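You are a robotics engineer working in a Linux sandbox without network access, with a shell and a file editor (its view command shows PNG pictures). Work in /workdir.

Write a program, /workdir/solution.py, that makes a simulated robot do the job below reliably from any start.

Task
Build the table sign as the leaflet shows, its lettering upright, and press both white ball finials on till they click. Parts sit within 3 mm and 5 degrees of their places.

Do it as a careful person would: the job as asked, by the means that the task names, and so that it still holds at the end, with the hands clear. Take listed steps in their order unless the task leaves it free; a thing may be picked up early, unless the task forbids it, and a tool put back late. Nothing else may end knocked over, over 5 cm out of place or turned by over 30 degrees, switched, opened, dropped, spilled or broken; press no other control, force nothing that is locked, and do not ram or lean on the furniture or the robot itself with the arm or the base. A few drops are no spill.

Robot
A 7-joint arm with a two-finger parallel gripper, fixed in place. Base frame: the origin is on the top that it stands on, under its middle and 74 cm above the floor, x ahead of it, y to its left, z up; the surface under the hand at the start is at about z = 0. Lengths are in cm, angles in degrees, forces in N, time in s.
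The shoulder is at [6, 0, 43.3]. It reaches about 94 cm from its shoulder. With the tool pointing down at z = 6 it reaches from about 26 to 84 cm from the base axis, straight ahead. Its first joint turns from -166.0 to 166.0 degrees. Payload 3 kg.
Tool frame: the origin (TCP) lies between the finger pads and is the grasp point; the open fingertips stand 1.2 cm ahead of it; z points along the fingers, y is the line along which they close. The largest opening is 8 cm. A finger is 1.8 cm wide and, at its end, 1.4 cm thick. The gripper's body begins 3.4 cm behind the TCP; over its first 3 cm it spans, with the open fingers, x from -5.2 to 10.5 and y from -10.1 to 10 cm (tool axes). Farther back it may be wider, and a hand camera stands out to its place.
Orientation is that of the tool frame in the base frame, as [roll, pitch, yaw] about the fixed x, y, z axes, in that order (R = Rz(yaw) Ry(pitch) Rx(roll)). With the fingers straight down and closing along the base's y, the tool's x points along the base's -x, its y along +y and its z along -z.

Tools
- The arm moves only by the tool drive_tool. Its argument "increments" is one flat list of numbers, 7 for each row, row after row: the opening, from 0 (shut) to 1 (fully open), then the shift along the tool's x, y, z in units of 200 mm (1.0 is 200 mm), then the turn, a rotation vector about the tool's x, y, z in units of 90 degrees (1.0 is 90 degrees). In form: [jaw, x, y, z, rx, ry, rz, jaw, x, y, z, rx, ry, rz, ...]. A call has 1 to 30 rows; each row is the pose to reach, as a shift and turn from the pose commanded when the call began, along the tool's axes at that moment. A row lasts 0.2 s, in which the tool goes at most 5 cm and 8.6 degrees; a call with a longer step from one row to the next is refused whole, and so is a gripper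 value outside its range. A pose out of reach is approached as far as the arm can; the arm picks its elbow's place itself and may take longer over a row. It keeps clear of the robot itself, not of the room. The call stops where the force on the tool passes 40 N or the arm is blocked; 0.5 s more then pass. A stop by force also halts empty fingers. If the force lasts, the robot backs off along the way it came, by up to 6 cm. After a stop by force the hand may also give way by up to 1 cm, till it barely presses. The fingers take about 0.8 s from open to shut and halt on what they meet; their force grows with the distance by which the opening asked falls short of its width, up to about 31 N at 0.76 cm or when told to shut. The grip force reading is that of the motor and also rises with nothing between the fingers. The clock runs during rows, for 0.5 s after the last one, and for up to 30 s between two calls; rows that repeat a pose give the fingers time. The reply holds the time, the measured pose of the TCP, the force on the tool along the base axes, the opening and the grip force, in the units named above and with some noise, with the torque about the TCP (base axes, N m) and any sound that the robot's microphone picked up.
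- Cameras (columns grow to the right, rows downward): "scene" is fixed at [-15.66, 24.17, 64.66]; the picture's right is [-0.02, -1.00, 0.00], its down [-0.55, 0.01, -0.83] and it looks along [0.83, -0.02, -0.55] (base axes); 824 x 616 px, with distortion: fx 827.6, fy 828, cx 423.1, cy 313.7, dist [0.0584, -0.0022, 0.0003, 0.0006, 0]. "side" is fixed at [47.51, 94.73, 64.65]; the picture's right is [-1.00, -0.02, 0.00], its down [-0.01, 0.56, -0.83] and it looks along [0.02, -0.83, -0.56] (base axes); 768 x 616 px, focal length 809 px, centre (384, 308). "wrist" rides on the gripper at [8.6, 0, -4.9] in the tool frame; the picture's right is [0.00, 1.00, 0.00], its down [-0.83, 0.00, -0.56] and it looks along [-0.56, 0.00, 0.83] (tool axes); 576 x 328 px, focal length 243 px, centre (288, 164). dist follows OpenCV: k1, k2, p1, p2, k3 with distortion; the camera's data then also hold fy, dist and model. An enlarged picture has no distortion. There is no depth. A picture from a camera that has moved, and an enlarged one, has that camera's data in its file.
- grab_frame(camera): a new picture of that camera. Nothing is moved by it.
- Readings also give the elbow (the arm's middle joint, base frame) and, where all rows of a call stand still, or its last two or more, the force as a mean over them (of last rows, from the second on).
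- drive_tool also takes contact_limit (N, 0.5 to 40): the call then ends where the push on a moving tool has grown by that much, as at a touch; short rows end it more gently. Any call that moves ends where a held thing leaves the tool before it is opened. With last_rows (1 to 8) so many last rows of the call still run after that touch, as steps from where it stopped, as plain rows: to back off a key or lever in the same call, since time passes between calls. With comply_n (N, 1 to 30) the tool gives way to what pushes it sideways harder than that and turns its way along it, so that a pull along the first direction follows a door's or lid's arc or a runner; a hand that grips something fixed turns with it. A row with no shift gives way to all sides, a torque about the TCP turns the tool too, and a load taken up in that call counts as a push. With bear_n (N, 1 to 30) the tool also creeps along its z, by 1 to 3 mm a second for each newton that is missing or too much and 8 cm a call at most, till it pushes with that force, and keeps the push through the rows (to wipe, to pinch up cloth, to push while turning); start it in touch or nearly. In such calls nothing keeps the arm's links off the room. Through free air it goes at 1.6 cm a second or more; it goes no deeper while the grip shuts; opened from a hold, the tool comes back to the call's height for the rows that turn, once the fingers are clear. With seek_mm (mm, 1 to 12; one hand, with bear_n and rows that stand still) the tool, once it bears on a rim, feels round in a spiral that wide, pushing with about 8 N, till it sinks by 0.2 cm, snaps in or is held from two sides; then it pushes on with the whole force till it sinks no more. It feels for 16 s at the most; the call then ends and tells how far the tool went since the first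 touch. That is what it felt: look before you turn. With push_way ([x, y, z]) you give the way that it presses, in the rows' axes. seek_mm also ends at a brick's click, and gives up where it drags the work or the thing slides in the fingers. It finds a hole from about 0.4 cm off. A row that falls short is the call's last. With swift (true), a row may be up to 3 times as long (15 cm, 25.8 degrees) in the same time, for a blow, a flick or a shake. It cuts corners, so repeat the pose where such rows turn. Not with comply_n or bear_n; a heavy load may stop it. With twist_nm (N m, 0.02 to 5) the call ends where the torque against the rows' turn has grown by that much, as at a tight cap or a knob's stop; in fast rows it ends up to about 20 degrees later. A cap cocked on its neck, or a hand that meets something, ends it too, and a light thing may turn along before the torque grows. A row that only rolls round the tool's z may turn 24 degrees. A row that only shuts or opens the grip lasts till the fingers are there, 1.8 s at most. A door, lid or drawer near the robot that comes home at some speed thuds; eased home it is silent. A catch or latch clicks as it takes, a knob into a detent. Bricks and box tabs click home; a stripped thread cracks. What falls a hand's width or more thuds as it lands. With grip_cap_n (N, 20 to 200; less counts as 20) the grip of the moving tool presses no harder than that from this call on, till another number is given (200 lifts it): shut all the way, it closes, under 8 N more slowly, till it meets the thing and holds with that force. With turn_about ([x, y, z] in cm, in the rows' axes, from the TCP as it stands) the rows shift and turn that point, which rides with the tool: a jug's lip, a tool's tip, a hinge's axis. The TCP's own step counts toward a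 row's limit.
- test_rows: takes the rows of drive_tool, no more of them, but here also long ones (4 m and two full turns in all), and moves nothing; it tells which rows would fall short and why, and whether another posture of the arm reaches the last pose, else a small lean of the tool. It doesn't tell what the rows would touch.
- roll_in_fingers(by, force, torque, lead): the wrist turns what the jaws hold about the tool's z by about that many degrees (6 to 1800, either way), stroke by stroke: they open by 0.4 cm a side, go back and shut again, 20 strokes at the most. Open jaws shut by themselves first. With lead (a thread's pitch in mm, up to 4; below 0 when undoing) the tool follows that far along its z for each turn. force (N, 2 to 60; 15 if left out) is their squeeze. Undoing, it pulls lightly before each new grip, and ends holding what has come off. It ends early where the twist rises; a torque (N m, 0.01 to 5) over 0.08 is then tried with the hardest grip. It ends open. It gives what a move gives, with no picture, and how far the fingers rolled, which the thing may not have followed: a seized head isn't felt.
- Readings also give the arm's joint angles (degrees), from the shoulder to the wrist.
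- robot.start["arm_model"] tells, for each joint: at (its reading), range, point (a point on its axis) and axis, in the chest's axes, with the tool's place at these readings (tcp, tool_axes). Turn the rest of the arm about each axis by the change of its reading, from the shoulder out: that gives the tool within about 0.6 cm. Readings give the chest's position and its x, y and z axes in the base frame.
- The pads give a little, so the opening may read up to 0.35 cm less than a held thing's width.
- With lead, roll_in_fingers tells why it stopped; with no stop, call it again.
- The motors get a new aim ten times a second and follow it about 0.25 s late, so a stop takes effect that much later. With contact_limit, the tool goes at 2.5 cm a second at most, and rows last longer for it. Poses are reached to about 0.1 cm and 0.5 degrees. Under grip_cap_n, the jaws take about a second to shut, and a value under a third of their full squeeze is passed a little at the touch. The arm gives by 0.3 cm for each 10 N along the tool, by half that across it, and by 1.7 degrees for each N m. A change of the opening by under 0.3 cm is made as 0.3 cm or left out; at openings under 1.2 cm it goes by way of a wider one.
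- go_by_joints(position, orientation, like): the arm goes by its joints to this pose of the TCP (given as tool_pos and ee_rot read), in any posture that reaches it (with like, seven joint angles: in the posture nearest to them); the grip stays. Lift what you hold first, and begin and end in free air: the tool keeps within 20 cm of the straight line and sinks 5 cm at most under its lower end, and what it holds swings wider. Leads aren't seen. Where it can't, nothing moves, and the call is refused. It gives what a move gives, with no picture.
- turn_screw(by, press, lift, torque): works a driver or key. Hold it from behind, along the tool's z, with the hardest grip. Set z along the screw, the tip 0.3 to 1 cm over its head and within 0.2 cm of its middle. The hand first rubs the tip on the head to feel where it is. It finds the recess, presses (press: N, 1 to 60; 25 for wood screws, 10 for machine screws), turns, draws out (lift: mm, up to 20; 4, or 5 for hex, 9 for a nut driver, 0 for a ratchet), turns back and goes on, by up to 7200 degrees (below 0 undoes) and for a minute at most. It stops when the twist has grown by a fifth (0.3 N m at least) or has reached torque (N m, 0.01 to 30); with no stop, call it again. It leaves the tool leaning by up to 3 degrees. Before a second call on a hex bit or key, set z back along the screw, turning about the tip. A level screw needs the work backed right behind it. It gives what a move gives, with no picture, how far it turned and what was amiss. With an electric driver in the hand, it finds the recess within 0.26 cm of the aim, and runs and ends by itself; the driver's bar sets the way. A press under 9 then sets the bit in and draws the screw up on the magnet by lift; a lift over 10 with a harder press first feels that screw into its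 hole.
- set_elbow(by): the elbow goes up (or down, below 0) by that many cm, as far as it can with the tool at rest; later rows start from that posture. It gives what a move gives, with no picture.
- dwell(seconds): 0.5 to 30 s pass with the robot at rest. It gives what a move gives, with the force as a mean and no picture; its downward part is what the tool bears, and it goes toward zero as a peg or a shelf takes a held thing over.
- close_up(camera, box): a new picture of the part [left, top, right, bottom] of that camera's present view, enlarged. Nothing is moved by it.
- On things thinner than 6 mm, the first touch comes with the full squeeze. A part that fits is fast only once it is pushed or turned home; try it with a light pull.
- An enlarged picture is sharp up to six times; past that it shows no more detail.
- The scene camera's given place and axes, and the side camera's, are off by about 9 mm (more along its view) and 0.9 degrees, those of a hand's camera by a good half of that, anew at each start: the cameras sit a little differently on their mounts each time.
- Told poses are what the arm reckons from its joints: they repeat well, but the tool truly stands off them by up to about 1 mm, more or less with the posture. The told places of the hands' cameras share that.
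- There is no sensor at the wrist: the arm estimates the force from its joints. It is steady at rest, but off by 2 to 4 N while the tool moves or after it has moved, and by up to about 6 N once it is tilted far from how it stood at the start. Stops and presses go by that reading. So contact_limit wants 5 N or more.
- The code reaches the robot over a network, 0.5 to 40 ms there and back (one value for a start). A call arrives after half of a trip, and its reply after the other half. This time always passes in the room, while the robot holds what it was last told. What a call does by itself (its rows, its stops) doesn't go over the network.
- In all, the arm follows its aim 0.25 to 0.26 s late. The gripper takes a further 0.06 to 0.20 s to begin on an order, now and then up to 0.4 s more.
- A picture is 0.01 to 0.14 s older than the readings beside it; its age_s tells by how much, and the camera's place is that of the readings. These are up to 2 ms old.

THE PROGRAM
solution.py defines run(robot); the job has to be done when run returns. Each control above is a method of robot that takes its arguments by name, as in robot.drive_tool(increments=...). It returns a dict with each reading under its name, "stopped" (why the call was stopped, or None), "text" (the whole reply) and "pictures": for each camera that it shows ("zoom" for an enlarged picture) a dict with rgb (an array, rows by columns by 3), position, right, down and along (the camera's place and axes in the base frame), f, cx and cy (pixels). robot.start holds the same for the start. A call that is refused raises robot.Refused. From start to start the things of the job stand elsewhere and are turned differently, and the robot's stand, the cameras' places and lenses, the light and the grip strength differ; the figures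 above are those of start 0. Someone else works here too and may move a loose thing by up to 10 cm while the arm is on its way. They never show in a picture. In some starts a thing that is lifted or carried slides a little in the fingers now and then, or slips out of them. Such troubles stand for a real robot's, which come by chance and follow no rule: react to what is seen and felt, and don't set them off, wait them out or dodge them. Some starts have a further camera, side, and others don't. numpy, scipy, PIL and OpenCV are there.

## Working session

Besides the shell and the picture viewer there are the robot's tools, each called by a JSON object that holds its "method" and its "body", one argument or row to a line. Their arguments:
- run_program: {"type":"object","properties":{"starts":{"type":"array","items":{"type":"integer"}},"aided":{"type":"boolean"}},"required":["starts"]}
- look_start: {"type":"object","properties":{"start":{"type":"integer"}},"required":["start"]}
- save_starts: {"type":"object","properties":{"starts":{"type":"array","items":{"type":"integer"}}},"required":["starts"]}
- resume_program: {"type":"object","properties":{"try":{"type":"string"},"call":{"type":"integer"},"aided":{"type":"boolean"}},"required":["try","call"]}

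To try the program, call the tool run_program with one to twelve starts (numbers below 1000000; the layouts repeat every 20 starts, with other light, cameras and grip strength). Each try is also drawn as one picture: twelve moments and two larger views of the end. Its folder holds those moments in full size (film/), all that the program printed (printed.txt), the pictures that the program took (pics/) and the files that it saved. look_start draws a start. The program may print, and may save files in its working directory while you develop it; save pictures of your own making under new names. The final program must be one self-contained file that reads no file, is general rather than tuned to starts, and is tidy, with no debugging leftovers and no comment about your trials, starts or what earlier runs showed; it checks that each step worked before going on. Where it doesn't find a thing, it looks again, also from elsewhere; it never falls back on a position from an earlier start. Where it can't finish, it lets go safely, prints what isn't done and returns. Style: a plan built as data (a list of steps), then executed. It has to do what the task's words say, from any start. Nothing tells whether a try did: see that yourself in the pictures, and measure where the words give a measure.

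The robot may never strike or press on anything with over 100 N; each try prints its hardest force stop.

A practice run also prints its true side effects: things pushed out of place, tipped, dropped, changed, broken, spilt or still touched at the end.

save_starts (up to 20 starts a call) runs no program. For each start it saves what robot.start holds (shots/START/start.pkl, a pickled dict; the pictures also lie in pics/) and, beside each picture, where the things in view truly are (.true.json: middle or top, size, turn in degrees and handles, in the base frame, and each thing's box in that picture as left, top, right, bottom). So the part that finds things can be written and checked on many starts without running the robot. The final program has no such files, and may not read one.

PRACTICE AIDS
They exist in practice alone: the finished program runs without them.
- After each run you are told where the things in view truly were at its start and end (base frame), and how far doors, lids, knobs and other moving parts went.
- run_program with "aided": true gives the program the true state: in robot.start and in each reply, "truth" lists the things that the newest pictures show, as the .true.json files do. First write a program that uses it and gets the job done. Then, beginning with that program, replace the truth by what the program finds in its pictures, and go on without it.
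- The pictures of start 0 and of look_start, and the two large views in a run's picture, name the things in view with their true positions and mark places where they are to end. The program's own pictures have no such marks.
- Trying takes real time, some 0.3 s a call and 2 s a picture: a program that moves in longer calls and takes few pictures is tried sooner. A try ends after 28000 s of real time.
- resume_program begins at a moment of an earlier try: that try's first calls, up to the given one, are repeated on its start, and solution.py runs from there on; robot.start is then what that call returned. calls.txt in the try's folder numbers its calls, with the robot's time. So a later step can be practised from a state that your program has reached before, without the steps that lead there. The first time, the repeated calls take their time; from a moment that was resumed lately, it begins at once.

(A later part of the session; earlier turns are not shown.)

```bash
cd /workdir; cat src/g_eyes.py src/h_space.py src/i_scout.py
```

```text
# ---------------------------------------------------------------- the cameras

class Eyes:
    """Takes pictures. mount is what the wrist camera truly sits off its told place, in the tool frame."""

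    def __init__(self, robot, hand):
        self.robot, self.hand = robot, hand
        self.first = robot.start["pictures"]
        self.seat = inverse(hand.tool) @ camera_pose(self.first["wrist"])
        self.mount = np.eye(4)

    def view(self, camera, picture, tool=None):
        frame = camera_pose(picture)
        if camera == "wrist":
            tool = frame @ inverse(self.seat) if tool is None else tool
            frame = tool @ self.mount @ self.seat
        view = View(picture, frame, self.hand.tool if tool is None else tool, self.hand.opening)
        view.camera, view.picture = camera, picture  # DEBUG
        return view

    def expected(self, camera="wrist", tool=None):
        """The view that the camera has now, or would have from the given tool pose, without a new picture."""
        return self.view(camera, self.first[camera], self.hand.tool if tool is None else tool)

    def whole(self, camera="wrist"):
        return logged(self.view(camera, self.robot.grab_frame(camera=camera)["pictures"][camera]))

    def close(self, points, slack, camera="wrist"):
        """An enlarged picture of the points and slack cm around them, or None where they are out of view."""
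        wide = self.expected(camera)
        pixels = wide.project(points)
        inside = wide.shows(pixels)
        if not inside.any():
            return None
        pad = slack * wide.focus[0] / norm(points[inside] - wide.eye).mean()
        pixels = np.clip(pixels, 0, wide.size)
        low, high = pixels.min(0) - pad, pixels.max(0) + pad
        half = wide.size / 2 * np.clip(((high - low) / wide.size).max(), 1 / 6, 0.95)
        middle = np.clip((low + high) / 2, half, wide.size - half)
        window = np.r_[middle - half, middle + half].astype(int).tolist()
        return logged(self.view(camera, self.robot.close_up(camera=camera, box=window)["pictures"]["zoom"]))


# ---------------------------------------------------------------- finding room for the arm

def upright_tool(position, yaw, tilt=0.0):
    """Fingers down, the camera toward yaw; a tilt swings the fingers toward the camera's side."""
    return flat(*position, yaw) @ pose(turn=(180, 0, 0)) @ pose(turn=(0, tilt, 0))


def between(stops, step):
    """Postures from the first stop through all others, at most step degrees apart."""
    stops = np.array(stops, float)
    return np.vstack([np.linspace(a, b, int(np.abs(b - a).max() / step) + 2)[1:] for a, b in zip(stops, stops[1:])])


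def balls_of(part):
    """A held part as balls in the tool frame."""
    points = part.shape.points[::max(1, len(part.shape.points) // 60)]
    return np.c_[carry(part.frame, points), np.full(len(points), 0.3)]


class Space:
    """Knows what stands where, and how much room a posture leaves."""

    MARGIN = 17.0

    def __init__(self, arm):
        self.arm = arm
        self.parts = [Part("plinth", PLINTH, np.eye(4)), Part("mast", MAST, np.eye(4))]
        self.sites = []
        self.random, self.setbacks = np.random.default_rng(0), 0

    def standing(self):
        return [part for part in self.parts if not part.held]

    def fence(self):
        """The arm stays near the robot and the places of the job: walls may stand beyond."""
        ring = lathe([(self.MARGIN, 0)])[:, :2]
        sites = np.vstack([self.arm.base[:2] + 0.7 * ring, *self.sites])
        return ConvexHull((sites[:, None] + ring).reshape(-1, 2)).equations

    def widen(self):
        """Takes in the places where parts now lie, a little more of them after each setback."""
        middle = np.mean(self.sites, axis=0)
        points = [(part.home if part.held else part.frame)[:2, 3] for part in self.parts if part.name in KINDS]
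        self.sites += [point + (6 - 2 * self.setbacks) * unit(middle - point) for point in points]

    def room(self, joints, opening, target=None, load=None):
        """The least gap in each posture. The fingers may touch the target."""
        tools, points, _ = self.arm.chain(joints)
        balls = hand_balls(opening) if load is None else np.vstack([hand_balls(opening), balls_of(load)])
        centres = np.einsum("nij,bj->nbi", tools[:, :3, :3], balls[:, :3]) + tools[:, None, :3, 3]
        links = [points[:, 4] + share * (points[:, 3] - points[:, 4]) for share in (0, 0.25, 0.5)]
        links.append(tools[:, :3, 3] - 22 * tools[:, :3, 2])
        centres = np.concatenate([centres, np.stack(links, axis=1)], axis=1)
        radii = np.r_[balls[:, 3], np.full(len(links), 7.0)]
        bulky = np.r_[(balls[:, 2] < -4) & (balls[:, 3] > 1), np.ones(len(links), bool)]
        fence = self.fence()
        gaps = np.minimum(centres[..., 2], -(centres[..., :2] @ fence[:, :2].T + fence[:, 2]).max(-1)) - radii
        if target is not None:
            gaps[:, ~bulky] = np.inf
        for part in self.standing():
            local = carry(inverse(part.frame), centres)
            near = (norm(local - part.shape.middle) - radii < part.shape.radius + 4) & (bulky | (part is not target))
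            gaps[near] = np.minimum(gaps[near], part.shape.distance(local[near]) - (near * radii)[near])
        return gaps.min(1)

    def chance(self, count):
        """Small random costs after setbacks, so that a way that failed is not chosen again and again."""
        return self.random.uniform(0, 2 * self.setbacks, count)

    def costs(self, tools, opening, target=None):
        """A cost for each way of doing something, given as a short run of tool poses. After setbacks, tighter ones count."""
        total, joints = np.zeros(len(tools)), None
        for poses in np.swapaxes(tools, 0, 1):
            joints, miss = self.arm.solve(poses, joints)
            cost = self.arm.strain(joints, miss)
            fine = cost < 1000
            gap = self.room(joints[fine], opening, target) if fine.any() else np.zeros(0)
            cost[fine] += 8 * np.maximum(1 - gap / 3, 0) ** 2 + np.where(gap < 0.25 - 0.07 * self.setbacks, 500, 0)
            total = np.maximum(total, cost)
        return total + self.chance(len(total))

    def hidden(self, cameras, point, target=None):
        """From which of the camera poses other things hide the point."""
        others = [part for part in self.standing() if part is not target]
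        return blocked(point, np.array(cameras)[:, :3, 3], others)

    def ascent(self, joints, tool, height):
        """Postures that take the tool up to the height."""
        lifts = self.arm.lifts(tool, height)
        return [joints, *(self.arm.solve(lifts, joints)[0] if lifts else ())]

    def chord(self, one, two):
        """Postures between two others that keep the tool on a straight line."""
        joints = np.linspace(one, two, 5)
        tools = self.arm.chain(joints)[0]
        tools[:, :3, 3] = np.linspace(tools[0, :3, 3], tools[-1, :3, 3], 5)
        return list(self.arm.solve(tools, joints)[0][1:-1])

    def route(self, start, tool, goal, opening, load):
        """Postures that lead from start over everything in between, and those that then lead down to the goal."""
        end, _ = self.arm.solve([goal])
        hang = 1.5 if load is None else max(1.5, tool[2, 3] - lowest(load.at(tool), load.shape.corners))
        near = norm(goal[:2, 3] - tool[:2, 3]) < 4 and np.abs(end[0] - start).max() < 60
        best = None
        for level, straight in itertools.product(([0] if near else []) + [20, 25, 30, 36], (False, True)):
            out, back = self.ascent(start, tool, level + hang), self.ascent(end[0], goal, level + hang)
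            stops = out + (self.chord(out[-1], back[-1]) if straight else [])
            gaps = self.room(np.vstack([start, between(stops + back[::-1], 2)]), opening, load=load)
            lack = min(2.5, gaps[0] - 0.3, gaps[-1] - 0.3) - gaps.min()
            if best is None or lack < best[0]:
                best = lack, gaps.min(), (stops + back[-1:], back[-1:] + back[::-1])
            if lack <= 0:
                break
        debug("route level", level, "lack %.1f gap %.1f" % best[:2], end.round().tolist())  # DEBUG
        return best[2] if best[0] <= 0 or best[1] >= 0.5 else None


def thinned(path):
    """Keeps as few poses of a dense path as the rows allow, closer together at both ends."""
    lengths = [max(norm(m[:3, 3]) / 3.6, norm(turn_of(m)) / 6.8) for m in map(lambda a, b: inverse(a) @ b, path, path[1:])]
    marks = np.r_[0, np.cumsum(lengths) + 1e-6 * np.arange(1, len(path))]
    count = int(np.ceil(marks[-1])) + 2
    speeds = np.minimum(1, 0.4 * np.minimum(np.arange(1, count + 1), np.arange(count, 0, -1)))
    poses = []
    for index in np.interp(np.cumsum(speeds) / speeds.sum() * marks[-1], marks, np.arange(len(path))):
        k = min(int(index), len(path) - 2)
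        move = inverse(path[k]) @ path[k + 1]
        poses.append(path[k] @ pose(move[:3, 3] * (index - k), turn_of(move) * (index - k)))
    return poses


# ---------------------------------------------------------------- getting about and looking

SURVEY_HEIGHT, SIDE_VIEW_HEIGHT = 42.0, 34.0
FEASIBLE = 100.0
"""Costs below this are within the arm's reach and keep clear of everything."""


def on_table(shift, turn):
    """The spread of a thing that stands level at a known height."""
    return shift, shift, 0.02, 0.01, 0.01, turn


class Scout:
    """Moves the arm about in free air, and finds and measures things."""

    def __init__(self, robot):
        self.hand, self.arm = Hand(robot), Arm(robot.start)
        self.eyes, self.space = Eyes(robot, self.hand), Space(self.arm)
        self.space.sites.append(self.hand.tool[:2, 3])
        self.bearing = heading(self.hand.tool[:3, 3] - self.arm.base)
        self.overviews, self.missing = [], []

    def named(self, name):
        return [part for part in self.space.parts if part.name == name]

    def load(self):
        return next((part for part in self.space.parts if part.held), None)

    def sign(self):
        return self.named("foot") + [part for part in self.space.parts if part.mounted]

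    def lose(self, part):
        """Notes that a part has to be looked for, near where it was last thought to be."""
        part.frame, part.held, part.mounted = part.at(self.hand.tool), False, False
        self.space.parts.remove(part)
        self.missing.append(part)

    def check_grip(self):
        part = self.load()
        if part and self.hand.opening < BOARD_THICKNESS / 2:
            self.lose(part)
            raise Trouble(f"the {part.name} is not in the fingers")

    def rise(self, height):
        for frame in self.arm.lifts(self.hand.aim, height):
            self.hand.go(frame)
        self.hand.rest()

    def follow(self, stops):
        """Drives the tool along the way that postures give it. Tells whether it got to the end."""
        return self.hand.drive(thinned([self.hand.aim, *self.arm.chain(between(stops, 1))[0]]))

    def swing(self, stops):
        """Goes through postures by the joints. Tells whether the arm got to the last one."""
        postures = between(stops, 30)
        return all(map(self.hand.swing, self.arm.chain(postures)[0], postures))

    def unfold(self):
        """Brings the elbow on top, which the planned postures count on.

        An arm that reaches round the stand's mast gets past it by standing up straight.
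        """
        self.rise(SURVEY_HEIGHT)
        home = self.vantage(self.bearing, 38)
        end = self.arm.solve([home])[0][0]
        if not self.hand.swing(home, end):
            turn, lean, twist = self.hand.joints[:3]
            tall = [(*shoulder, 15, 0, 20, 0) for shoulder in ((turn, lean, twist), (turn, -5, twist), (end[0], -5, 0))]
            if not self.swing([self.hand.joints, *tall, end]):
                raise Trouble("the arm cannot get its elbow on top")

    def strays(self, joints):
        return np.abs(self.hand.joints - joints).max() > 35

    def arrived(self, there):
        """Lets the arm come to rest after a move, and checks that it met nothing and lost nothing."""
        stopped = self.hand.stopped
        self.hand.rest()
        self.check_grip()
        if stopped and "force" in stopped:
            raise Trouble("the arm met something on its way")
        return there

    def travel(self, goal):
        """Goes to the goal through free air: by the joints where the arm would not keep to the planned posture."""
        hand = self.hand
        by_joints = self.strays(self.arm.solve([hand.aim])[0][0])
        for tried in range(3):
            route = self.space.route(hand.joints, hand.aim, goal, hand.opening, self.load())
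            if route:
                across, down = route
                by_joints and debug("BY JOINTS", hand.joints.round(), across[-1].round())  # DEBUG
                there = self.swing(across) if by_joints else self.follow(across)
                if self.arrived(there) and not self.strays(across[-1]) and self.arrived(self.follow(down)):
                    hand.go(goal)
                    return hand.rest()
            if tried < 2 and (by_joints or not route):
                self.unfold()
            by_joints = True
        raise Trouble("there is no free way for the arm")

    def visit(self, goal):
        """Goes to a pose that is only one of several to look from. Tells whether the arm got there."""
        try:
            self.travel(goal)
        except Trouble:
            return False
        return True

    def pictures(self, part, *spots, slack=0.7):
        """Enlarged pictures of some spots on a part, or of all of it."""
        frame = part.at(self.hand.tool)
        TAG[0] = part.name + ("-held" if part.held else "")  # DEBUG
        views = [self.eyes.close(carry(frame, spot), slack) for spot in spots or [part.shape.corners]]
        return [view for view in views if view]

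    def compare(self, parts, views, spread, search=True):
        others = [part for part in self.space.parts if part not in parts] + fingers(self.hand.opening)
        match = fit(parts, views, spread, others, (0, 0, 0.4) if parts[0].held else parts[0].middle(), search)
        search and debug("fit", [p.name for p in parts], "held" * parts[0].held, "q %.2f" % match.quality, np.round((match.change @ parts[0].frame - parts[0].frame)[:3, 3], 2), np.round(turn_of(match.change), 1), "->", show((self.hand.tool if parts[0].held else np.eye(4)) @ match.change @ parts[0].frame), "n%d L%d" % (match.count, len(LOG)))  # DEBUG
        return match

    def measure(self, parts, views, spread, least=0.6):
        """Moves the parts to where the views show them. Tells whether they do show them."""
        match = self.compare(parts, views, spread)
        if match.quality >= least:
            for part in parts:
                part.frame = match.change @ part.frame
        return match.quality >= least

    def calibrate(self):
        """Learns how the wrist camera sits, from its view of the fingers."""
        hand, eyes = self.hand, self.eyes
        hand.set_opening(MAX_OPENING)
        eyes.mount = np.eye(4)
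        views = [view for finger in fingers(hand.opening) for view in self.pictures(finger, finger.shape.solids[0], slack=0.5)]
        match = fit(fingers(hand.opening, FINGER_LINES), views, (0.6, 0.4, 0.6, 0.5, 0.5, 0.5), (), eyes.seat[:3, 3])
        debug("mount q", match.quality)  # DEBUG
        eyes.mount = inverse(match.change)
        return match.quality > 0.8

    def vantage(self, bearing, radius, turn=0, tilt=10):
        """A high pose from which the wrist camera looks outward over the table."""
        bearing = np.clip(bearing, -112, 112)
        outward = flat(0, 0, 0, bearing)[:3, 0]
        self.space.sites.append((self.arm.base + (radius - 4) * outward)[:2])
        return upright_tool(self.arm.base + radius * outward + UP * SURVEY_HEIGHT, bearing + 180 + turn, tilt)

    def overhead(self, point, turn=0):
        """A high pose from which the wrist camera looks down at a point."""
        way = point[:2] - self.arm.base[:2]
        return self.vantage(heading(way), np.clip(norm(way) - 4, 30, 64), turn, 22)

    def tour(self, near=None):
        """Moves from one vantage to the next and yields the view from each."""
        def stops():
            if near is not None:
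                yield from (self.overhead(near, turn) for turn in (0, 80, -80))
            yield from (self.vantage(self.bearing + aside, 38, -aside / 2) for aside in (0, -28, 28))
            for part in self.named("rack") + self.named("easel") + self.named("foot"):
                yield from (self.overhead(part.middle(), turn) for turn in (70, -70))
            yield from (self.vantage(self.bearing + aside, 34) for aside in (-60, 60, -100, 100))

        for goal in stops():
            if self.space.costs([[goal]], self.hand.opening)[0] < FEASIBLE and self.visit(goal):
                TAG[0] = "wide"  # DEBUG
                yield self.eyes.whole()

    def around(self, point, take):
        """Aims the camera at a point from three sides, and returns the views that take gives there."""
        yaws, tilts = np.array(list(itertools.product(range(0, 360, 20), (-6, 6, 20)))).T
        tools = []
        for yaw, tilt in zip(yaws, tilts):
            camera = upright_tool((0, 0, 0), yaw, tilt) @ self.eyes.seat
            eye = point + camera[:3, 2] * (SIDE_VIEW_HEIGHT - point[2]) / camera[2, 2]
            tools.append(upright_tool(eye - camera[:3, 3], yaw, tilt))
        costs = self.space.costs([[tool] for tool in tools], self.hand.opening) + tilts / 3
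        costs += 40 * self.space.hidden([tool @ self.eyes.seat for tool in tools], point)
        views = []
        while len(views) < 3 and costs.min() < FEASIBLE:
            best = costs.argmin()
            if self.visit(tools[best]):
                TAG[0] = "around"  # DEBUG
                views.append(take())
                costs += 30 * np.maximum(1 - np.abs(wrap(yaws - yaws[best])) / 110, 0)
            costs[best] = np.inf
        return views

    def spots(self, name, view, least, moved=()):
        """The likeliest places of a thing in a view, leaving out those where something else is known to be."""
        others = [part for part in self.space.standing() if part not in moved]
        found = spot(PATTERNS[name], [view], self.arm.base, 92)
        for frame, score in itertools.islice(found, 8):
            top = carry(frame, UP[None] * PATTERNS[name].outlines[0][0])
            if score > least and not any(part.hides(view.eye, top, 0)[0] for part in others):
                debug("spot", name, show(frame), round(score, 2))  # DEBUG
                yield frame

    def sightings(self, name, view, least):
        """Yields what looks like a thing in the view from where the hand stands, and also in an enlarged picture."""
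        for frame in itertools.islice(self.spots(name, view, 0.62 if name == "finial" else 0.45), 3):
            parts = [Part(label, shape, frame @ place) for label, shape, place in GROUPS[name]]
            points = np.vstack([carry(part.frame, part.shape.corners) for part in parts])
            if view.shows(view.project(points)).mean() > 0.6:
                views = [self.eyes.close(points, 1.5)]
                if self.measure(parts, views, on_table(0.4, 0.01 if name == "finial" else 2.5), least):
                    yield parts, views

    def recognise(self, name, view):
        """Takes note of one more thing of a kind, if the view shows one."""
        for parts, views in self.sightings(name, view, 0.7):
            self.space.parts += parts
            self.space.sites.append(parts[0].middle()[:2])
            for post in parts[1:] if name == "rack" else ():
                self.check_groove(post, views)
            return True
        return False

    def check_groove(self, post, views):
        """Turns the post round if the views fit that better. Tells whether it did."""
        ways = [post.frame, post.frame @ flat(0, 0, 0, 180)]
        qualities = []
        for post.frame in ways:
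            qualities.append(self.compare([post], views, on_table(0.1, 0.5)).quality)
        turned = qualities[1] > qualities[0]
        post.frame = ways[int(turned)]
        return turned

    def find_leaflets(self, views):
        for frame, _ in itertools.islice(spot(PATTERNS["leaflet"], views, self.arm.base, 115), 4):
            leaflet = Part("leaflet", LEAFLET, frame)
            if self.measure([leaflet], views, on_table(1.2, 2), 0.55):
                if all(norm((leaflet.frame - other.frame)[:2, 3]) > 20 for other in self.named("leaflet")):
                    self.space.parts.append(leaflet)

    def survey(self):
        """Finds the foot, both stands with what they hold, and the leaflets."""
        scene = self.eyes.whole("scene")
        sight = scene.eye - scene.frame[:3, 2] * scene.eye[2] / scene.frame[2, 2]
        foot = next(self.spots("foot", scene, 0.58), pose(sight))
        self.bearing = heading(foot[:3, 3] - self.arm.base)
        self.unfold()
        self.overviews, unseen = [], ["fingers"]
        for view in self.tour():
            if not self.overviews:
                if not self.calibrate():
                    continue
                view = self.eyes.whole()
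            self.overviews.append(view)
            unseen = [name for name in ("foot", "rack", "easel") if not (self.named(name) or self.recognise(name, view))]
            if len(self.overviews) >= 3 and not unseen:
                self.find_leaflets(self.overviews)
                if self.named("leaflet") or len(self.overviews) > 6:
                    return
        raise Trouble(f"the {' and the '.join(unseen or ['leaflet'])} could not be seen")

    def find_finials(self):
        for view in itertools.chain([self.eyes.whole()], self.tour()):
            self.overviews.append(view)
            while len(self.named("finial")) < 2 and self.recognise("finial", view):
                pass
            if len(self.named("finial")) == 2:
                return
        raise Trouble("not both finials could be seen")

    def find_sign(self):
        """Finds the foot, with all that it carries, after it was moved."""
        sign = self.sign()
        old = [part.frame for part in sign]
        for view in self.tour(sign[0].middle()):
            for frame in itertools.islice(self.spots("foot", view, 0.4, sign), 2):
                if frame[:3, 0] @ old[0][:3, 0] < 0:
                    frame = frame @ flat(0, 0, 0, 180)
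                for part, was in zip(sign, old):
                    part.frame = frame @ inverse(old[0]) @ was
                if self.measure(sign, self.pictures(sign[0], slack=2), on_table(0.4, 2.5), 0.7):
                    return self.space.sites.append(frame[:2, 3])
                for part, was in zip(sign, old):
                    part.frame = was
        raise Trouble("the foot could not be found again")

    def table_tint(self):
        """The tint of the table, from where it shows close round the foot and the stands."""
        steps = np.arange(-10, 11, 2.0)
        points = np.vstack([carry(self.named(name)[0].frame, box(steps, steps, [0])) for name in ("foot", "rack", "easel")])
        tints = [view.tint_at(points[None])[0][~blocked(view.eye, points, self.space.standing())] for view in self.overviews]
        return np.nanmedian(np.concatenate(tints))

    def leads(self, part, likely):
        """Yields sets of guesses at the pose of a missing part, each set about one place: the likely poses first."""
        near = part.middle()
        yield from ([frame] for frame in likely if norm((carry(frame, part.shape.middle) - near)[:2]) < 5)
        if part.name == "finial":
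            for view in self.tour(near):
                middles = [parts[0].middle() for parts, _ in self.sightings("finial", view, 0.45)]
                yield from map(ball_guesses, middles)
        if part.name == "post":
            for aside in (np.zeros(3), *lathe([(18, 0)])[::6]):
                middle = near * (1, 1, 0) + aside + 3 * UP
                views = self.around(middle, self.eyes.whole)
                yield from itertools.starmap(post_guesses, fallen_posts(views, middle) if len(views) > 1 else ())

    def register(self, part, views):
        """Takes out each view's small error of aim, so that all show the part where it is thought to be."""
        for view in views:
            change = self.compare([part], [view], on_table(0.3, 0.01)).change
            view.centre = view.centre + view.project(carry(change, part.middle())) - view.project(part.middle())

    def examine(self, part, guesses):
        """Looks at a place from three sides, and gives the part the pose that explains most of the edges there."""
        def rate(guess, spread, search):
            match = self.compare([guess], views, spread, search)
            guess.frame = match.change @ guess.frame
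            return (match.quality - 0.45) * match.count, match.quality

        guesses = [Part(part.name, part.shape, frame) for frame in guesses]
        points = np.vstack([carry(guess.frame, part.shape.corners) for guess in guesses])
        views = self.around(guesses[0].middle(), lambda: self.eyes.close(points, 1.5))
        if part.name == "finial":
            self.register(guesses[0], views)
            guesses.sort(key=lambda guess: rate(guess, (0.06, 0.06, 0.06, 6, 6, 6), False))
        else:
            guesses.sort(key=lambda guess: rate(guess, (1, 1, 1, 5, 5, 8), True))
        ratings = {}
        for guess in guesses[-3:]:
            self.register(guess, views)
            ratings[guess] = rate(guess, (0.05, 0.05, 0.05, 3, 3, 3), True)
        best = max(ratings, key=ratings.get)
        debug("EXAMINED", part.name, "q %.2f" % ratings[best][1], best.middle().round(2), "lean %.0f" % lean_of(best.frame), [(round(lean_of(g.frame)), round(r[0])) for g, r in ratings.items()], truth(part.name))  # DEBUG
        if ratings[best][1] >= 0.7:
            part.frame = best.frame
        return ratings[best][1] >= 0.7
```

```bash
cd /workdir; cat src/j_build.py; cat src/z_debug.py
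```

```text
# ---------------------------------------------------------------- taking and putting down

Kind = namedtuple("Kind", "shape opening handle yaws host seats tip entry push")
"""How a part is handled: the fingers' opening round it; the point where they take it, and from which sides;
what takes it, and its places there; its leading point; how far above its place that meets the host; the last push."""

KINDS = {
    "post": Kind(POST, 4.2, (0, 0, 12.1), range(0, 360, 90), "foot",
                 [flat(SOCKET_X, 0, FOOT_TOP - TENON), flat(-SOCKET_X, 0, FOOT_TOP - TENON, 180)], (0, 0, 0), TENON, 12),
    "board": Kind(BOARD, 2.5, (0, 0, 4.3), (0, 180), "foot",
                  [flat(0, 0, FOOT_TOP + BOARD_REST, yaw) for yaw in (0, 180)], (0, 0, -2), 11.0, 8),
    "finial": Kind(BALL, 3.6, (0, 0, BALL_MIDDLE), range(0, 360, 15), "post",
                   [flat(PEG_X, 0, POST_TOP, yaw) for yaw in range(0, 360, 30)], (0, 0, 0), 1.0, 30),
}

FINGERTIPS = box((-0.9, 0.9), (-3.5, 3.5), (1.2,))
HOVER = 6.0


def clear_of(floor, tool):
    """The tool's pose, raised as far as the fingertips need to stay off a surface at that height."""
    return raised(tool, max(0.0, floor + 0.25 - lowest(tool, FINGERTIPS)))


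def has_fallen(part):
    return lean_of(part.frame) > 15


def slant_of(tool):
    return 180 - lean_of(tool)


def grips_on(part):
    """The tool's poses that close the fingers on a part along a level line, each with what it costs to hold it so.

    A finial is taken alike however it lies, and also a little askew, which helps in tight places.
    A fallen post may be taken anywhere along its shaft.
    """
    kind, frame = KINDS[part.name], part.frame
    handles, skews = [(kind.handle, 0)], [(np.eye(4), 0)]
    if part.name == "finial":
        frame = pose(part.middle() - kind.handle)
        skews += [(skew, 5) for way in (-1, 1) for skew in (pose((0.35 * way, 0, 0)), pose(turn=(5 * way, 0, 0)))]
    if part.name == "post" and has_fallen(part):
        handles += [(kind.handle - UP * lower, lower) for lower in (2, 4, 6, 8)]
    floor = max(0.0, lowest(part.frame, part.shape.corners) - 0.1)
    for (handle, cost), (skew, more), yaw, tilt in itertools.product(handles, skews, kind.yaws, range(-180, 180, 10)):
        tool = frame @ upright_tool(handle, yaw, tilt) @ skew
        if slant_of(tool) < 52 and abs(tool[2, 1]) < 0.2:
            tool = clear_of(floor, tool)
            off = carry(inverse(tool) @ frame, handle)
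            if abs(off[0]) < 0.55 and off[2] < 0.8:
                yield tool, cost + more + slant_of(tool) ** 2 / 120


class Handler(Scout):
    """Takes loose parts, puts them down, and finds them again."""

    def ways_to_take(self, part, space):
        """The feasible grips on a part, each after its cost and the part."""
        ways = list(grips_on(part))
        if not ways:
            return []
        tools, costs = zip(*ways)
        costs += space.costs([[raised(tool, HOVER), tool] for tool in tools], KINDS[part.name].opening, part)
        costs += 30 * space.hidden([raised(tool, HOVER) @ self.eyes.seat for tool in tools], part.middle(), part)
        return [(cost, part, inverse(part.frame) @ tool) for cost, tool in zip(costs, tools) if cost < FEASIBLE]

    def see_loose(self, part):
        """Measures a part from just above it."""
        if has_fallen(part):
            return self.measure([part], self.pictures(part), (0.2, 0.2, 0.05, 0.5, 0.5, 1), 0.45)
        if part.name == "post":
            views = self.pictures(part, POST.corners, POST_HEAD)
            return self.measure([part], views, on_table(0.25, 1)) and not self.check_groove(part, views[1:])
        return self.measure([part], self.pictures(part), on_table(0.25, 1 if part.name == "board" else 0.01), 0.45)

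    def see_held(self, part):
        """Measures how a part sits in the fingers, and looks more widely if it has slid in them."""
        self.check_grip()
        if part.name == "post":
            spots, play = (POST.solids[0], POST.solids[1], POST_HEAD), np.array((0.4, 0.03, 0.4, 0.2, 4, 0.3))
        elif part.name == "board":
            near = np.sign(carry(inverse(part.frame), self.eyes.seat[:3, 3])[0])
            spots, play = BOARD_EDGE * (near, 1, 1), np.array((0.4, 0.03, 0.4, 0.2, 4, 0.3))
        else:
            spots, play = (), np.array((0.2, 0.03, 0.2, 0.2, 1, 0.01))

        def look(slack, spread):
            match = self.compare([part], self.pictures(part, *spots, slack=slack), spread)
            part.frame = match.change @ part.frame
            return match.quality, part.frame

        looks = [look(0.4, play)]
        if looks[0][0] < 0.72:
            look(2, play * (3, 1, 3, 1, 2, 1))
            looks.append(look(0.4, play))
        quality, part.frame = max(looks, key=lambda found: found[0])
        debug("TRUTH", truth(part.name))  # DEBUG
        if quality < 0.55:
            raise Trouble(f"the {part.name} is not seen in the fingers")

    def take(self, part, grip):
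        hand = self.hand
        hand.set_opening(KINDS[part.name].opening)
        self.travel(raised(part.frame @ grip, HOVER))
        part.home = part.frame
        if not self.see_loose(part):
            self.lose(part)
            raise Trouble(f"the {part.name} is not as it was seen")
        goal = part.frame @ grip
        hand.go(raised(goal, HOVER - 2))
        if not hand.feel(goal):
            raise Trouble(f"the fingers met something on the way to the {part.name}")
        hand.rest()
        hand.go(goal)
        hand.set_opening(0)
        error = inverse(hand.tool) @ goal
        held = pose(error[:3, 3], turn_of(error) * (0, 1, 0)) @ inverse(grip)
        part.home, part.frame, part.held = part.frame, shifted(held, carry(held, part.shape.middle) * (0, -1, 0)), True
        self.check_grip()
        if not hand.go(raised(hand.aim, 5), 1.0):
            self.check_grip()
            raise Trouble(f"the {part.name} does not come up")
        hand.rest()
        self.see_held(part)
        if norm((part.frame @ grip)[:3, 3]) > 1.3:
            raise Trouble(f"the {part.name} has slid far in the fingers")

    def let_go(self, opening):
        self.hand.set_opening(opening)
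        self.hand.go(raised(self.hand.aim, HOVER), 1.5)
        self.hand.rest()

    def put_down(self, part, place):
        """Lowers the held part till it bears at a place, and lets go. How it then rests is yet to be seen."""
        tool = clear_of(0.2, place @ inverse(part.frame))
        self.travel(raised(tool, HOVER))
        self.hand.feel(raised(tool, -0.25), 0.3)
        part.home = place
        self.lose(part)
        self.let_go(KINDS[part.name].opening)

    def foreseen(self):
        """The space as it will be when the posts and the board stand in the foot."""
        space, foot = copy.copy(self.space), self.named("foot")[0].frame
        space.parts = [part for part in space.parts if part.name not in ("post", "board")]
        space.parts += [Part(name, KINDS[name].shape, foot @ seat) for name in ("post", "board") for seat in KINDS[name].seats]
        return space

    def free_spot(self, part):
        """A point on the bare table, well within reach and away from everything but the part."""
        ways = list(itertools.product(range(32, 66, 3), self.bearing + np.arange(-60, 61, 4)))
        points = np.array([self.arm.base + flat(0, 0, 0, bearing)[:3, 0] * radius for radius, bearing in ways])
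        fence = self.space.fence()
        gaps = [other.shape.distance(carry(inverse(other.frame), points + 2 * UP))
                for other in self.space.standing() + self.foreseen().standing() if other is not part]
        gaps = np.min([*gaps, -(points[:, :2] @ fence[:, :2].T + fence[:, 2]).max(1)], axis=0)
        patches = points[:, None] + lathe([(radius, 0) for radius in (2, 5, 8, 11)])
        table = self.table_tint()
        bare = np.max([(np.abs(view.tint_at(patches) - table) < 0.2).mean(1) for view in self.overviews], axis=0)
        merit = 2 * np.minimum(gaps, 16) + 60 * bare - np.abs(norm(points - self.arm.base) - 50) / 4
        merit += self.space.chance(len(points)) - norm(points - part.middle()) / 10
        debug("free spot", points[merit.argmax()].round(), gaps[merit.argmax()], bare[merit.argmax()])  # DEBUG
        return points[merit.argmax()]

    def way_aside(self, part):
        """The grip on a part, and the tool's pose at a free spot, that leave it as upright as the hand can.

        A post that cannot be stood up from where it lies is laid down at the spot.
        """
        point, ways = self.free_spot(part), []
        slants = range(-90, 91, 10) if has_fallen(part) else range(-20, 21, 10)
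        tools = [upright_tool(point, yaw, tilt) for yaw in range(0, 360, 30) for tilt in slants]

        @functools.lru_cache(None)
        def costs_at(height):
            runs = [[raised(tool, height + HOVER), raised(tool, height)] for tool in tools]
            return self.space.costs(runs, KINDS[part.name].opening, part)

        for cost, _, grip in self.ways_to_take(part, self.space):
            leans = np.array([lean_of(tool @ inverse(grip)) for tool in tools])
            if part.name == "post":
                costs = np.select([leans < 5, np.abs(leans - 90) < 5], [costs_at(round(grip[2, 3])), costs_at(1.7) + 90], np.inf)
            else:
                costs = costs_at(1.7) + leans
            ways.append((cost + costs.min(), grip, tools[costs.argmin()]))
        cost, grip, tool = min(ways, key=lambda way: way[0], default=(np.inf, None, None))
        if cost > 3 * FEASIBLE:
            raise Trouble(f"the hand has no room to move the {part.name}")
        debug("set aside", round(cost), "pick slant", round(180 - lean_of(part.frame @ grip)), "handle %.1f" % grip[2, 3], "put slant", round(180 - lean_of(tool)), "lean", round(lean_of(part.frame)), "->", round(lean_of(tool @ inverse(grip))))  # DEBUG
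        return grip, tool

    def set_aside(self, part):
        grip, tool = self.way_aside(part)
        self.take(part, grip)
        place = tool @ part.frame
        place = levelled(place) if lean_of(place) < 15 else place
        centring = (tool[:3, 3] - carry(place, part.shape.middle)) * (1, 1, 0)
        self.put_down(part, shifted(place, centring - UP * lowest(place, part.shape.corners)))
        self.find_missing()

    def places(self, name):
        """The free places for a kind of part: the host and the pose on it."""
        kind = KINDS[name]
        taken = [part.frame[:3, 3] for part in self.named(name) if part.mounted]
        hosts = [host for host in self.named(kind.host) if host in self.sign()]
        return [(host, seat) for host in hosts for seat in kind.seats
                if all(norm((host.frame @ seat)[:3, 3] - point) > 3 for point in taken)]

    def in_place(self, part):
        """Whether a part sits at a place that is free. A finial counts from when it is on its peg."""
        offsets = [inverse(host.frame @ seat) @ part.frame for host, seat in self.places(part.name)]
        if part.name == "finial":
            return any(norm(offset[:3, 3]) < 0.7 for offset in offsets)
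        return any(norm(carry(offset, part.shape.middle) - part.shape.middle) < 0.3 and norm(turn_of(offset)) < 5
                   for offset in offsets)

    def find_missing(self):
        """Finds each part that was moved, was put down or has slipped from the fingers."""
        while self.missing:
            part = self.missing[0]
            seats = {tuple((host.frame @ seat)[:2, 3].round()): host.frame @ seat for host, seat in self.places(part.name)}
            likely = list(seats.values()) + ([] if part.name == "finial" else [part.home])
            if not any(self.examine(part, guesses) for guesses in self.leads(part, likely)):
                raise Trouble(f"the {part.name} could not be found again")
            if part.name == "finial" and lean_of(part.frame) < 25:
                part.frame = flat(*part.middle()[:2], part.frame[2, 3] if part.frame[2, 3] > 1 else 0)
            part.mounted = self.in_place(part)
            self.space.parts.append(self.missing.pop(0))

    def recover(self):
        """After a setback: puts back what the hand holds, and looks for what has gone astray."""
        self.rise(self.hand.tool[2, 3] + 3)
        self.space.widen()
        if self.load():
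            self.put_down(self.load(), self.load().home)
        self.find_missing()
        self.space.widen()

    def withdraw(self):
        """Sets down whatever the hand still holds, right where it is, and takes the hand away."""
        if self.load():
            self.hand.feel(raised(self.hand.aim, 1.5 - self.hand.aim[2, 3]))
            self.let_go(KINDS[self.load().name].opening)
        self.rise(SIDE_VIEW_HEIGHT)


# ---------------------------------------------------------------- building

class Builder(Handler):
    """Mounts the parts."""

    def make_room(self):
        """Moves each finial aside that the hand could hardly get at once the sign stands."""
        for ball in self.named("finial"):
            later = len(self.ways_to_take(ball, self.foreseen()))
            debug("room for ball", show(ball.frame), later)  # DEBUG
            if later < 25 and len(self.ways_to_take(ball, self.space)) > 2 * later + 5:
                self.set_aside(ball)

    def place_costs(self, name, grips):
        """For each free place and each grip, what it costs to mount the part there."""
        kind, places = KINDS[name], self.places(name)
        costs = []
        for host, group in itertools.groupby(places, key=lambda place: place[0]):
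            tools = [host.frame @ seat @ grip for _, seat in group for grip in grips]
            costs.append(self.space.costs([[raised(tool, kind.entry + 3), tool] for tool in tools], kind.opening, host))
        return places, np.concatenate(costs).reshape(len(places), -1)

    def best_grip(self, parts):
        """The part and the grip on it that suit both the taking and the mounting best."""
        ways = sorted((way for part in parts for way in self.ways_to_take(part, self.space)), key=lambda way: way[0])[:60]
        if ways:
            costs = self.place_costs(parts[0].name, [grip for _, _, grip in ways])[1].min(0) + [way[0] for way in ways]
            debug("best grip", parts[0].name, round(costs.min(), 1), show(ways[costs.argmin()][2]))  # DEBUG
            if costs.min() < 2 * FEASIBLE:
                return ways[costs.argmin()][1:]
        raise Trouble(f"the hand has no room to take and mount the {parts[0].name}")

    def see_sign(self, spread):
        sign = self.sign()
        seen = self.measure(sign, self.pictures(sign[0]), spread)
        debug("TRUTH", truth("foot"))  # DEBUG
        return seen

    def bring(self, part):
        """Carries the held part to high above a free place, and returns that."""
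        for _ in range(3):
            places, costs = self.place_costs(part.name, [inverse(part.frame)])
            if costs.min() > FEASIBLE:
                raise Trouble(f"the hand has no room to mount the {part.name}")
            host, seat = places[costs.argmin()]
            place = host.frame @ seat
            self.travel(raised(place, 20 - lowest(place, part.shape.corners)) @ inverse(part.frame))
            self.see_held(part)
            if self.see_sign(on_table(0.5, 1.5)):
                return host, seat
            self.find_sign()
        raise Trouble("the foot is not where it was seen")

    def line_up(self, part, host, seat):
        """Takes the held part to just short of its host, and measures both from there."""
        hand = self.hand
        free = hand.feel(raised(host.frame @ seat, KINDS[part.name].entry + 1.3) @ inverse(part.frame))
        if not free:
            hand.go(raised(hand.aim, 1.5))
        hand.rest()
        self.see_held(part)
        if not self.see_sign(on_table(0.2, 0.5)):
            raise Trouble("the foot is not where it was seen")
        if host.mounted and not self.measure([host], self.pictures(host, POST_HEAD, slack=0.4), on_table(0.15, 0.5)):
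            raise Trouble("the peg is not seen")

    def lower(self, part, place, height, step, limit):
        """Lowers the held part without turning it, steering its leading point to the height above its place."""
        hand, tip = self.hand, KINDS[part.name].tip
        hand.aim = hand.tool
        way = carry(raised(place, height), tip) - carry(part.at(hand.tool), tip)
        free = hand.feel(shifted(hand.aim, way), step, limit)
        self.check_grip()
        debug("lower to", height, "free", free, "left", np.round(carry(part.at(hand.tool), tip) - carry(place, tip), 2), np.round(turn_of(inverse(place) @ part.at(hand.tool)), 1))  # DEBUG
        return free

    def insert(self, part, place):
        """Lowers the held part by feel and pushes it home. Tells whether it went in; if not, it is lifted off."""
        hand, kind = self.hand, KINDS[part.name]
        hand.go(raised(place, kind.entry + 1.0) @ inverse(part.frame))
        hand.rest()
        for height in (kind.entry + 0.6, kind.entry + 0.25, *np.arange(kind.entry - 0.5, 0.6, -1.5), -0.8):
            if not self.lower(part, place, height, 0.15 if abs(height - kind.entry) < 1 else 0.3, 8):
                break
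        left = (part.at(hand.tool) - place)[2, 3]
        if left < 0.7:
            self.lower(part, place, left - 1.5, 0.1, kind.push)
        else:
            hand.go(raised(hand.aim, 0.5))
        return left < 0.7

    def mount(self, part):
        kind = KINDS[part.name]
        host, seat = self.bring(part)
        for aside in ((0, 0), (0, 0), (0.07, 0), (-0.07, 0), (0, 0.07), (0, -0.07)):
            self.line_up(part, host, seat)
            if self.insert(part, host.frame @ seat @ flat(*aside)):
                break
        else:
            raise Trouble(f"the {part.name} does not go in")
        part.frame, part.held = host.frame @ seat, False
        self.let_go(kind.opening)
        seen = self.measure([part], self.pictures(part), (0.2, 0.2, 0.05, 0.01, 0.01, 0.5))
        debug("TRUTH", truth(part.name))  # DEBUG
        part.mounted = seen and self.in_place(part)
        if not part.mounted:
            self.lose(part)
            raise Trouble(f"the {part.name} is not seen in its place")

    def add(self, name, count):
        """Mounts parts of a kind till there are so many on the sign, standing up first any that has fallen."""
        for _ in range(10):
            loose = [part for part in self.named(name) if not part.mounted]
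            if len(self.named(name)) - len(loose) >= count:
                return
            fallen = [part for part in loose if has_fallen(part)]
            if fallen:
                self.set_aside(fallen[0])
            else:
                self.take(*self.best_grip(loose))
                self.mount(self.load())
        raise Trouble(f"the {name} does not stay upright")

    def click_home(self, count):
        """Unless so many finials have clicked, presses on those on the pegs with the shut fingertips."""
        hand = self.hand
        for ball in [part for part in self.named("finial") if part.mounted]:
            if hand.clicks >= count:
                return
            top = carry(ball.frame, UP * BALL_TOP)
            tools = [upright_tool(top, yaw, tilt) @ pose(-1.2 * UP) for yaw in range(0, 360, 30) for tilt in (-10, 0, 10)]
            costs = self.space.costs([[raised(tool, HOVER), tool] for tool in tools], 0, ball)
            tool = tools[np.argmin(costs + [slant_of(tool) for tool in tools])]
            hand.set_opening(0)
            self.travel(raised(tool, HOVER))
            hand.feel(raised(tool, -1.5), 0.2, KINDS["finial"].push)
            self.let_go(KINDS["finial"].opening)
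        if hand.clicks < count:
            raise Trouble("no click was heard")

    def inspect(self):
        """Looks at the whole sign from three sides."""
        sign = self.sign()
        points = np.vstack([carry(part.frame, part.shape.corners) for part in sign])
        views = self.around(points.mean(0), lambda: self.eyes.close(points, 1))
        if not all(self.compare([part], views, (0.15, 0.15, 0.15, 1, 1, 1)).quality > 0.5 for part in sign):
            raise Trouble("not all parts are seen in their places")


# ---------------------------------------------------------------- the plan

Step = namedtuple("Step", "goal action arguments", defaults=[()])

PLAN = [
    Step("find the foot, the posts and the board", Builder.survey),
    Step("find the finials", Builder.find_finials),
    Step("keep the finials within reach", Builder.make_room),
    Step("stand the first post in the foot", Builder.add, ("post", 1)),
    Step("stand the second post in the foot", Builder.add, ("post", 2)),
    Step("slide the board down the grooves", Builder.add, ("board", 1)),
    Step("put the first finial on", Builder.add, ("finial", 1)),
    Step("have the first finial click home", Builder.click_home, (1,)),
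    Step("put the second finial on", Builder.add, ("finial", 2)),
    Step("have the second finial click home", Builder.click_home, (2,)),
    Step("check the finished sign", Builder.inspect),
]
ATTEMPTS = 10


def carry_out(builder, step, failures):
    """Tries a step, and after a setback again. Tells whether it worked."""
    for attempt in range(ATTEMPTS):
        builder.space.setbacks = min(attempt, 5)
        try:
            if attempt:
                builder.recover()
            step.action(builder, *step.arguments)
            return True
        except failures as trouble:
            print(f"Setback while trying to {step.goal}: {trouble}.")
            debug("TROUBLE", trouble, truth("", "scene"), truth("", "wrist"))  # DEBUG
    return False


def run(robot):
    start_debug(robot)  # DEBUG
    builder, undone = Builder(robot), list(PLAN)
    try:
        while undone and carry_out(builder, undone[0], (Trouble, robot.Refused)):
            undone.pop(0)
            debug("=====", undone[0].goal if undone else "end", truth("", "scene"))  # DEBUG
    finally:
        builder.withdraw()
        print("Not done: " + "; ".join(step.goal for step in undone) + "." if undone else "The sign is built.")
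    save_log()  # DEBUG
LOG = []
def debug(*a):
    with open("debug.txt", "a") as f: print(*a, file=f)
def logged(view):
    LOG.append(dict(picture=view.picture, camera=view.camera, tool=view.tool, frame=view.frame, opening=view.opening, tag=TAG[0]))
    return view
TAG = [""]
def save_log():
    import pickle
    pickle.dump(LOG, open("log.pkl", "wb"))
ROBOT = []
def start_debug(robot):
    ROBOT.append(robot)
def truth(name, cam="wrist"):
    robot = ROBOT[0]
    if "truth" not in robot.start: return ""
    name = dict(board="chalk").get(name, name)
    return [(t["name"].split()[-1][-5:], t["centre"], t["yaw"], t["tilt"]) for t in robot.grab_frame(camera=cam)["truth"] if name in t["name"] and "letter" not in t["name"]]
def show(f): return np.round(f[:3, 3], 2).tolist(), np.round(turn_of(f), 1).tolist()
```

```bash
cd /workdir; cat res.py bd.py x9.py; echo ------; cat y4.py; echo -----; cat t13.py t15.py; cat sh.sh dbg.sh; ls runs | tail -30
```

```text
"""res.py RUN tail.py : builds a solution that restores the builder's state of that run"""
import sys,pickle,base64,zlib,os,numpy as np
run=sys.argv[1]
st=pickle.load(open(f'runs/{run}/state.pkl','rb'))
k=int(run.split('start')[1])
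s=pickle.load(open('shots/0/start.pkl','rb'))
st['start']={a:s[a] for a in ('arm_model','chest axes','chest position')}
os.system('./build.sh')
with open('solution.py','a') as f:
    f.write('\nimport pickle,base64\nSTATE=pickle.loads(base64.b64decode(%r))\n'%base64.b64encode(pickle.dumps(st)))
    f.write('''
SH=dict(plinth=PLINTH,mast=MAST,foot=FOOT,rack=RACK,easel=EASEL,post=POST,board=BOARD,finial=BALL,leaflet=LEAFLET)
def restore(robot):
    start_debug(robot)
    robot.start.update(STATE['start'])
    robot.start['pictures']={c:robot.grab_frame(camera=c)['pictures'][c] for c in ('wrist','scene')}
    b=Builder(robot)
    def mkp(n,f,m,h):
        p=Part(n,SH[n],f); p.mounted,p.home=m,h; return p
    b.space.parts=[mkp(*p) for p in STATE['parts']]; b.missing=[mkp(*p) for p in STATE['missing']]
    b.space.sites=list(STATE['sites']); b.eyes.mount=STATE['mount']; b.eyes.seat=STATE['seat']; b.bearing=STATE['bearing']
    b.hand.set_opening(8)
    b.overviews=list(itertools.islice(b.tour(),2))
    return b
''')
    f.write(open(sys.argv[2]).read())
exec(open('off.py').read())
import ast
KS=(0,1,2,3,5,6,7,8,9,10,12,15)
SH=dict(plinth=PLINTH,mast=MAST,foot=FOOT,rack=RACK,easel=EASEL,post=POST,board=BOARD,finial=BALL,leaflet=LEAFLET)
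def case(k,run='022'):
    d=f'runs/{run}_start{k}'; st=pickle.load(open(d+'/state.pkl','rb')); L=pickle.load(open(d+'/log.pkl','rb'))[st['first']:]
    parts=[Part(n,SH[n],f) for n,f,m,h in st['parts']]
    t=ast.literal_eval([l for l in open(d+'/debug.txt') if l.startswith('BOARD')][0][6:])[0]
    return st,parts,[mk(l) for l in L[:3]],[mk(l) for l in L[3:]],t

# deliberate drop of the board on its way, then pictures
class Done(BaseException): pass
def drop_on_way(self, part):
    hand = self.hand
    rnd = np.random.default_rng(int(abs(ROBOT[0].start["tool_pos"][0]) * 100) + len(LOG))
    places, costs = self.place_costs(part.name, [inverse(part.frame)])
    host, seat = places[costs.argmin()]
    place = host.frame @ seat
    goal = raised(place, 20 - lowest(place, part.shape.corners)) @ inverse(part.frame)
    across, down = self.space.route(hand.joints, hand.aim, goal, hand.opening, part)
    poses = thinned([hand.aim, *self.arm.chain(between(across, 1))[0]])
    k = int(rnd.uniform(0.15, 1.0) * len(poses))
    k = min(k, 25)
    steps = [inverse(hand.aim) @ p for p in poses[:k + 3]]
    rows = [[0.0 if i < k else 0.1, *(s[:3, 3] / 20), *(turn_of(s) / 90)] for i, s in enumerate(steps)]
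    hand.read(ROBOT[0].drive_tool(increments=np.ravel(rows).tolist()))
    hand.rest()
    hand.jaw = 0.2
    hand.drive([hand.aim] * 3)
    hand.set_opening(0)
    ROBOT[0].dwell(seconds=1.5)
    debug("DROPPED", k, len(poses), hand.tool[:3, 3].round(), truth("", "scene"))
_bring = Builder.bring
def bring(self, part):
    if part.name == "board":
        drop_on_way(self, part)
        self.lose(part)
        import pickle
        pickle.dump(dict(parts=[(p.name, p.frame, p.mounted, p.home) for p in self.space.parts], missing=[(p.name, p.frame, p.mounted, p.home) for p in self.missing],
                         sites=self.space.sites, mount=self.eyes.mount, seat=self.eyes.seat, bearing=self.bearing, first=len(LOG), joints=self.hand.joints), open("state.pkl", "wb"))
        ROBOT[0].dwell(seconds=0.77)
        middle = part.middle() * (1, 1, 0) + 3 * UP
        self.around(middle, self.eyes.whole)
        t = truth("board", "wrist") or truth("board", "scene")
        debug("BOARD", t)
        if t:
            c = np.array(t[0][1])
            self.around(c, lambda: self.eyes.close(c + box((-8, 8), (-8, 8), (0,)), 1.5))
        save_log()
        raise Done
    return _bring(self, part)
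Builder.bring = bring
_run = run
def run(robot):
    try: _run(robot)
    except Done: pass
------

def pinch(up, quarter, side, alpha, beta=28, t0=5.0, c0=0.2, depth=0.8):
    q = pose(turn=(0, 90 * quarter, 0))[:3, :3]
    c = q @ (np.array([np.cos(np.radians(beta)), 0, -np.sin(np.radians(beta))]) * (side, 1, 1))
    t = q @ (np.array([np.sin(np.radians(beta)), 0, np.cos(np.radians(beta))]) * (side, 1, 1))
    n = np.array([0, up, 0.0]); a = np.radians(alpha)
    z = -np.cos(a) * n - np.sin(a) * t; x = np.cos(a) * t - np.sin(a) * n
    g = np.eye(4); g[:3, :3] = np.array([x, np.cross(z, x), z]).T
    g[:3, 3] = c0 * c + t0 * t + 0.9 * x - (1.2 - depth) * z
    return g

def relocate(b, board):
    t = truth("board", "scene") or truth("board")
    board.frame = pose((t[0][1][0], t[0][1][1], 0.18)) @ flat(0, 0, 0, t[0][2] + 103) @ pose(turn=(-75.1, -59.5, 59.2))
def run(robot):
    b = restore(robot); hand = b.hand
    board = Part("board", BOARD, np.eye(4))
    b.space.parts.append(board); b.missing = []
    for alpha, beta, t0, c0, lift in VARS:
        relocate(b, board)
        ways = []
        for quarter, side in itertools.product(range(4), (-1, 1)):
            g = pinch(np.sign(board.frame[2, 1]), quarter, side, alpha, beta, t0, c0, 0.1)
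            tool = board.frame @ g
            cost = b.space.costs([[raised(tool, 6), raised(tool, 0.3)]], 8, board)[0]
            ways.append((cost - 1000 * (cost > 1000) + 3 * norm((2 * board.frame - tool)[:2, 3] - (16, 42)), (quarter, side), g))
        debug("ways", [(round(w[0]), w[1]) for w in ways])
        g = min(ways, key=lambda w: w[0])[2]
        hand.set_opening(8)
        b.travel(raised(board.frame @ g, 6))
        b.measure([board], b.pictures(board), (0.2, 0.2, 0.02, 0.1, 0.1, 1), 0.45)
        goal = board.frame @ g
        hand.go(raised(goal, 1.0)); hand.rest(); hand.go(raised(goal, 1.0))
        hand.feel(raised(goal, -0.6), 0.1, 5); hand.rest()
        hand.go(raised(hand.aim, lift)); hand.rest()
        hand.set_opening(0); r = robot.dwell(seconds=1.0); hand.rest()
        debug("W", alpha, beta, t0, round(hand.tool[2, 3], 2), hand.opening, r["gripper_force"], r["contact_force"], truth("board"))
        b.eyes.whole()
        if hand.opening > 1:
            for up in (0.5, 1, 2, 3, 4, 4):
                hand.go(raised(hand.aim, up), 0.5); hand.rest()
                debug("lift", up, hand.opening, truth("board", "scene"))
                if hand.opening < 1: break
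            else:
                robot.dwell(seconds=10); hand.rest()
                debug("later", hand.opening, truth("board", "scene")); b.eyes.whole(); b.eyes.whole("scene")
                break
        hand.set_opening(8); hand.go(raised(hand.aim, 8)); hand.rest()
    save_log()
VARS = [(0, 28, 5.35, 0.33, 0.0), (0, 22, 5.2, 0.9, 0.0), (0, 34, 4.9, -0.25, 0.0), (10, 28, 5.2, 0.33, 0.0), (0, 45, 5.3, 0, 0.0)]
-----
exec(open('bd.py').read())
import time,sys
def debug(*a): print('    ',*a)
rows=[]
for k in KS:
    st,parts,W,C,t=case(k)
    steps = np.arange(-10, 11, 2.0)
    points = np.vstack([carry(p.frame, box(steps, steps, [0])) for p in parts if p.name in("foot", "rack", "easel")])
    table=np.nanmedian(np.concatenate([v.tint_at(points[None])[0][~blocked(v.eye, points, parts)] for v in W]))
    t0=time.time(); mid=st['missing'][0][1][:3,3]
    F=list(itertools.islice(fallen_boards(W,mid,table),1))
    print(k,t,'err',[(round(norm(f[:3,3]-t[1]),1),round(lean_of(f@pose(turn=(90,0,0))))) for f in F],round(time.time()-t0,1))
    v=W[0]; im=cv2.cvtColor((v.slate(table)*255).astype(np.uint8),cv2.COLOR_GRAY2BGR)
    for f in F: draw(v,[Part('b',BOARD,f)],im=im,col=(0,0,255))
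    rows.append(cv2.resize(im,(432,246),interpolation=cv2.INTER_AREA))
cv2.imwrite('tmp/m.png',np.vstack([np.hstack(rows[i:i+3]) for i in range(0,12,3)]))
exec(open('bd.py').read())
import time,sys
def debug(*a): print('    ',*a)
out={}
for k in KS:
    st,parts,W,C,t=case(k)
    steps = np.arange(-10, 11, 2.0)
    points = np.vstack([carry(p.frame, box(steps, steps, [0])) for p in parts if p.name in("foot", "rack", "easel")])
    table=np.nanmedian(np.concatenate([v.tint_at(points[None])[0][~blocked(v.eye, points, parts)] for v in W]))
    mid=st['missing'][0][1][:3,3]
    for f in fallen_boards(W,mid,table):
        if norm(f[:3,3]-t[1])<3: break
    b=Part('board',BOARD,f); m=fit([b],C,(1,1,1,5,5,8),parts,b.middle()); f=m.change@f
    f=by_lettering(f,C,parts); out[k]=f
    print(k,t,'q %.2f'%m.quality,f[:3,3].round(2),'lean %.0f'%lean_of(f),'slope %.0f'%np.degrees(np.arccos(abs(f[2,1]))))
pickle.dump(out,open('tmp/boards.pkl','wb'))
#!/bin/bash
./dbg.sh $1 ${2:-170} | grep -E "DROPPED|EXAMINED|set aside|free spot|TROUBLE|left the tool|thud|stopped" | grep -v "as much as\|contact" | sed 's/\(TROUBLE[^[]*\).*/\1/' | awk '!s[$0]++ || /TROUBLE/' | head -${3:-20}
#!/bin/bash
grep -v '^   t.*\] $' runs/$1/debug.txt | grep -v '^route' | sed "s/the force on the tool changed by as much as was asked; the commanded pose now lies on the row's line, as far along as the tool got/contact/" | cut -c1-${2:-220}
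018_start107
018_start108
018_start111
018_start113
018_start114
018_start115
018_start116
018_start119
019_start102
020_start108
021_start102
021_start108
021_start114
021_start3
022_start0
022_start1
022_start10
022_start12
022_start15
022_start2
022_start3
022_start5
022_start6
022_start7
022_start8
022_start9
023_start5
024_start5
025_start8
026_start5
```

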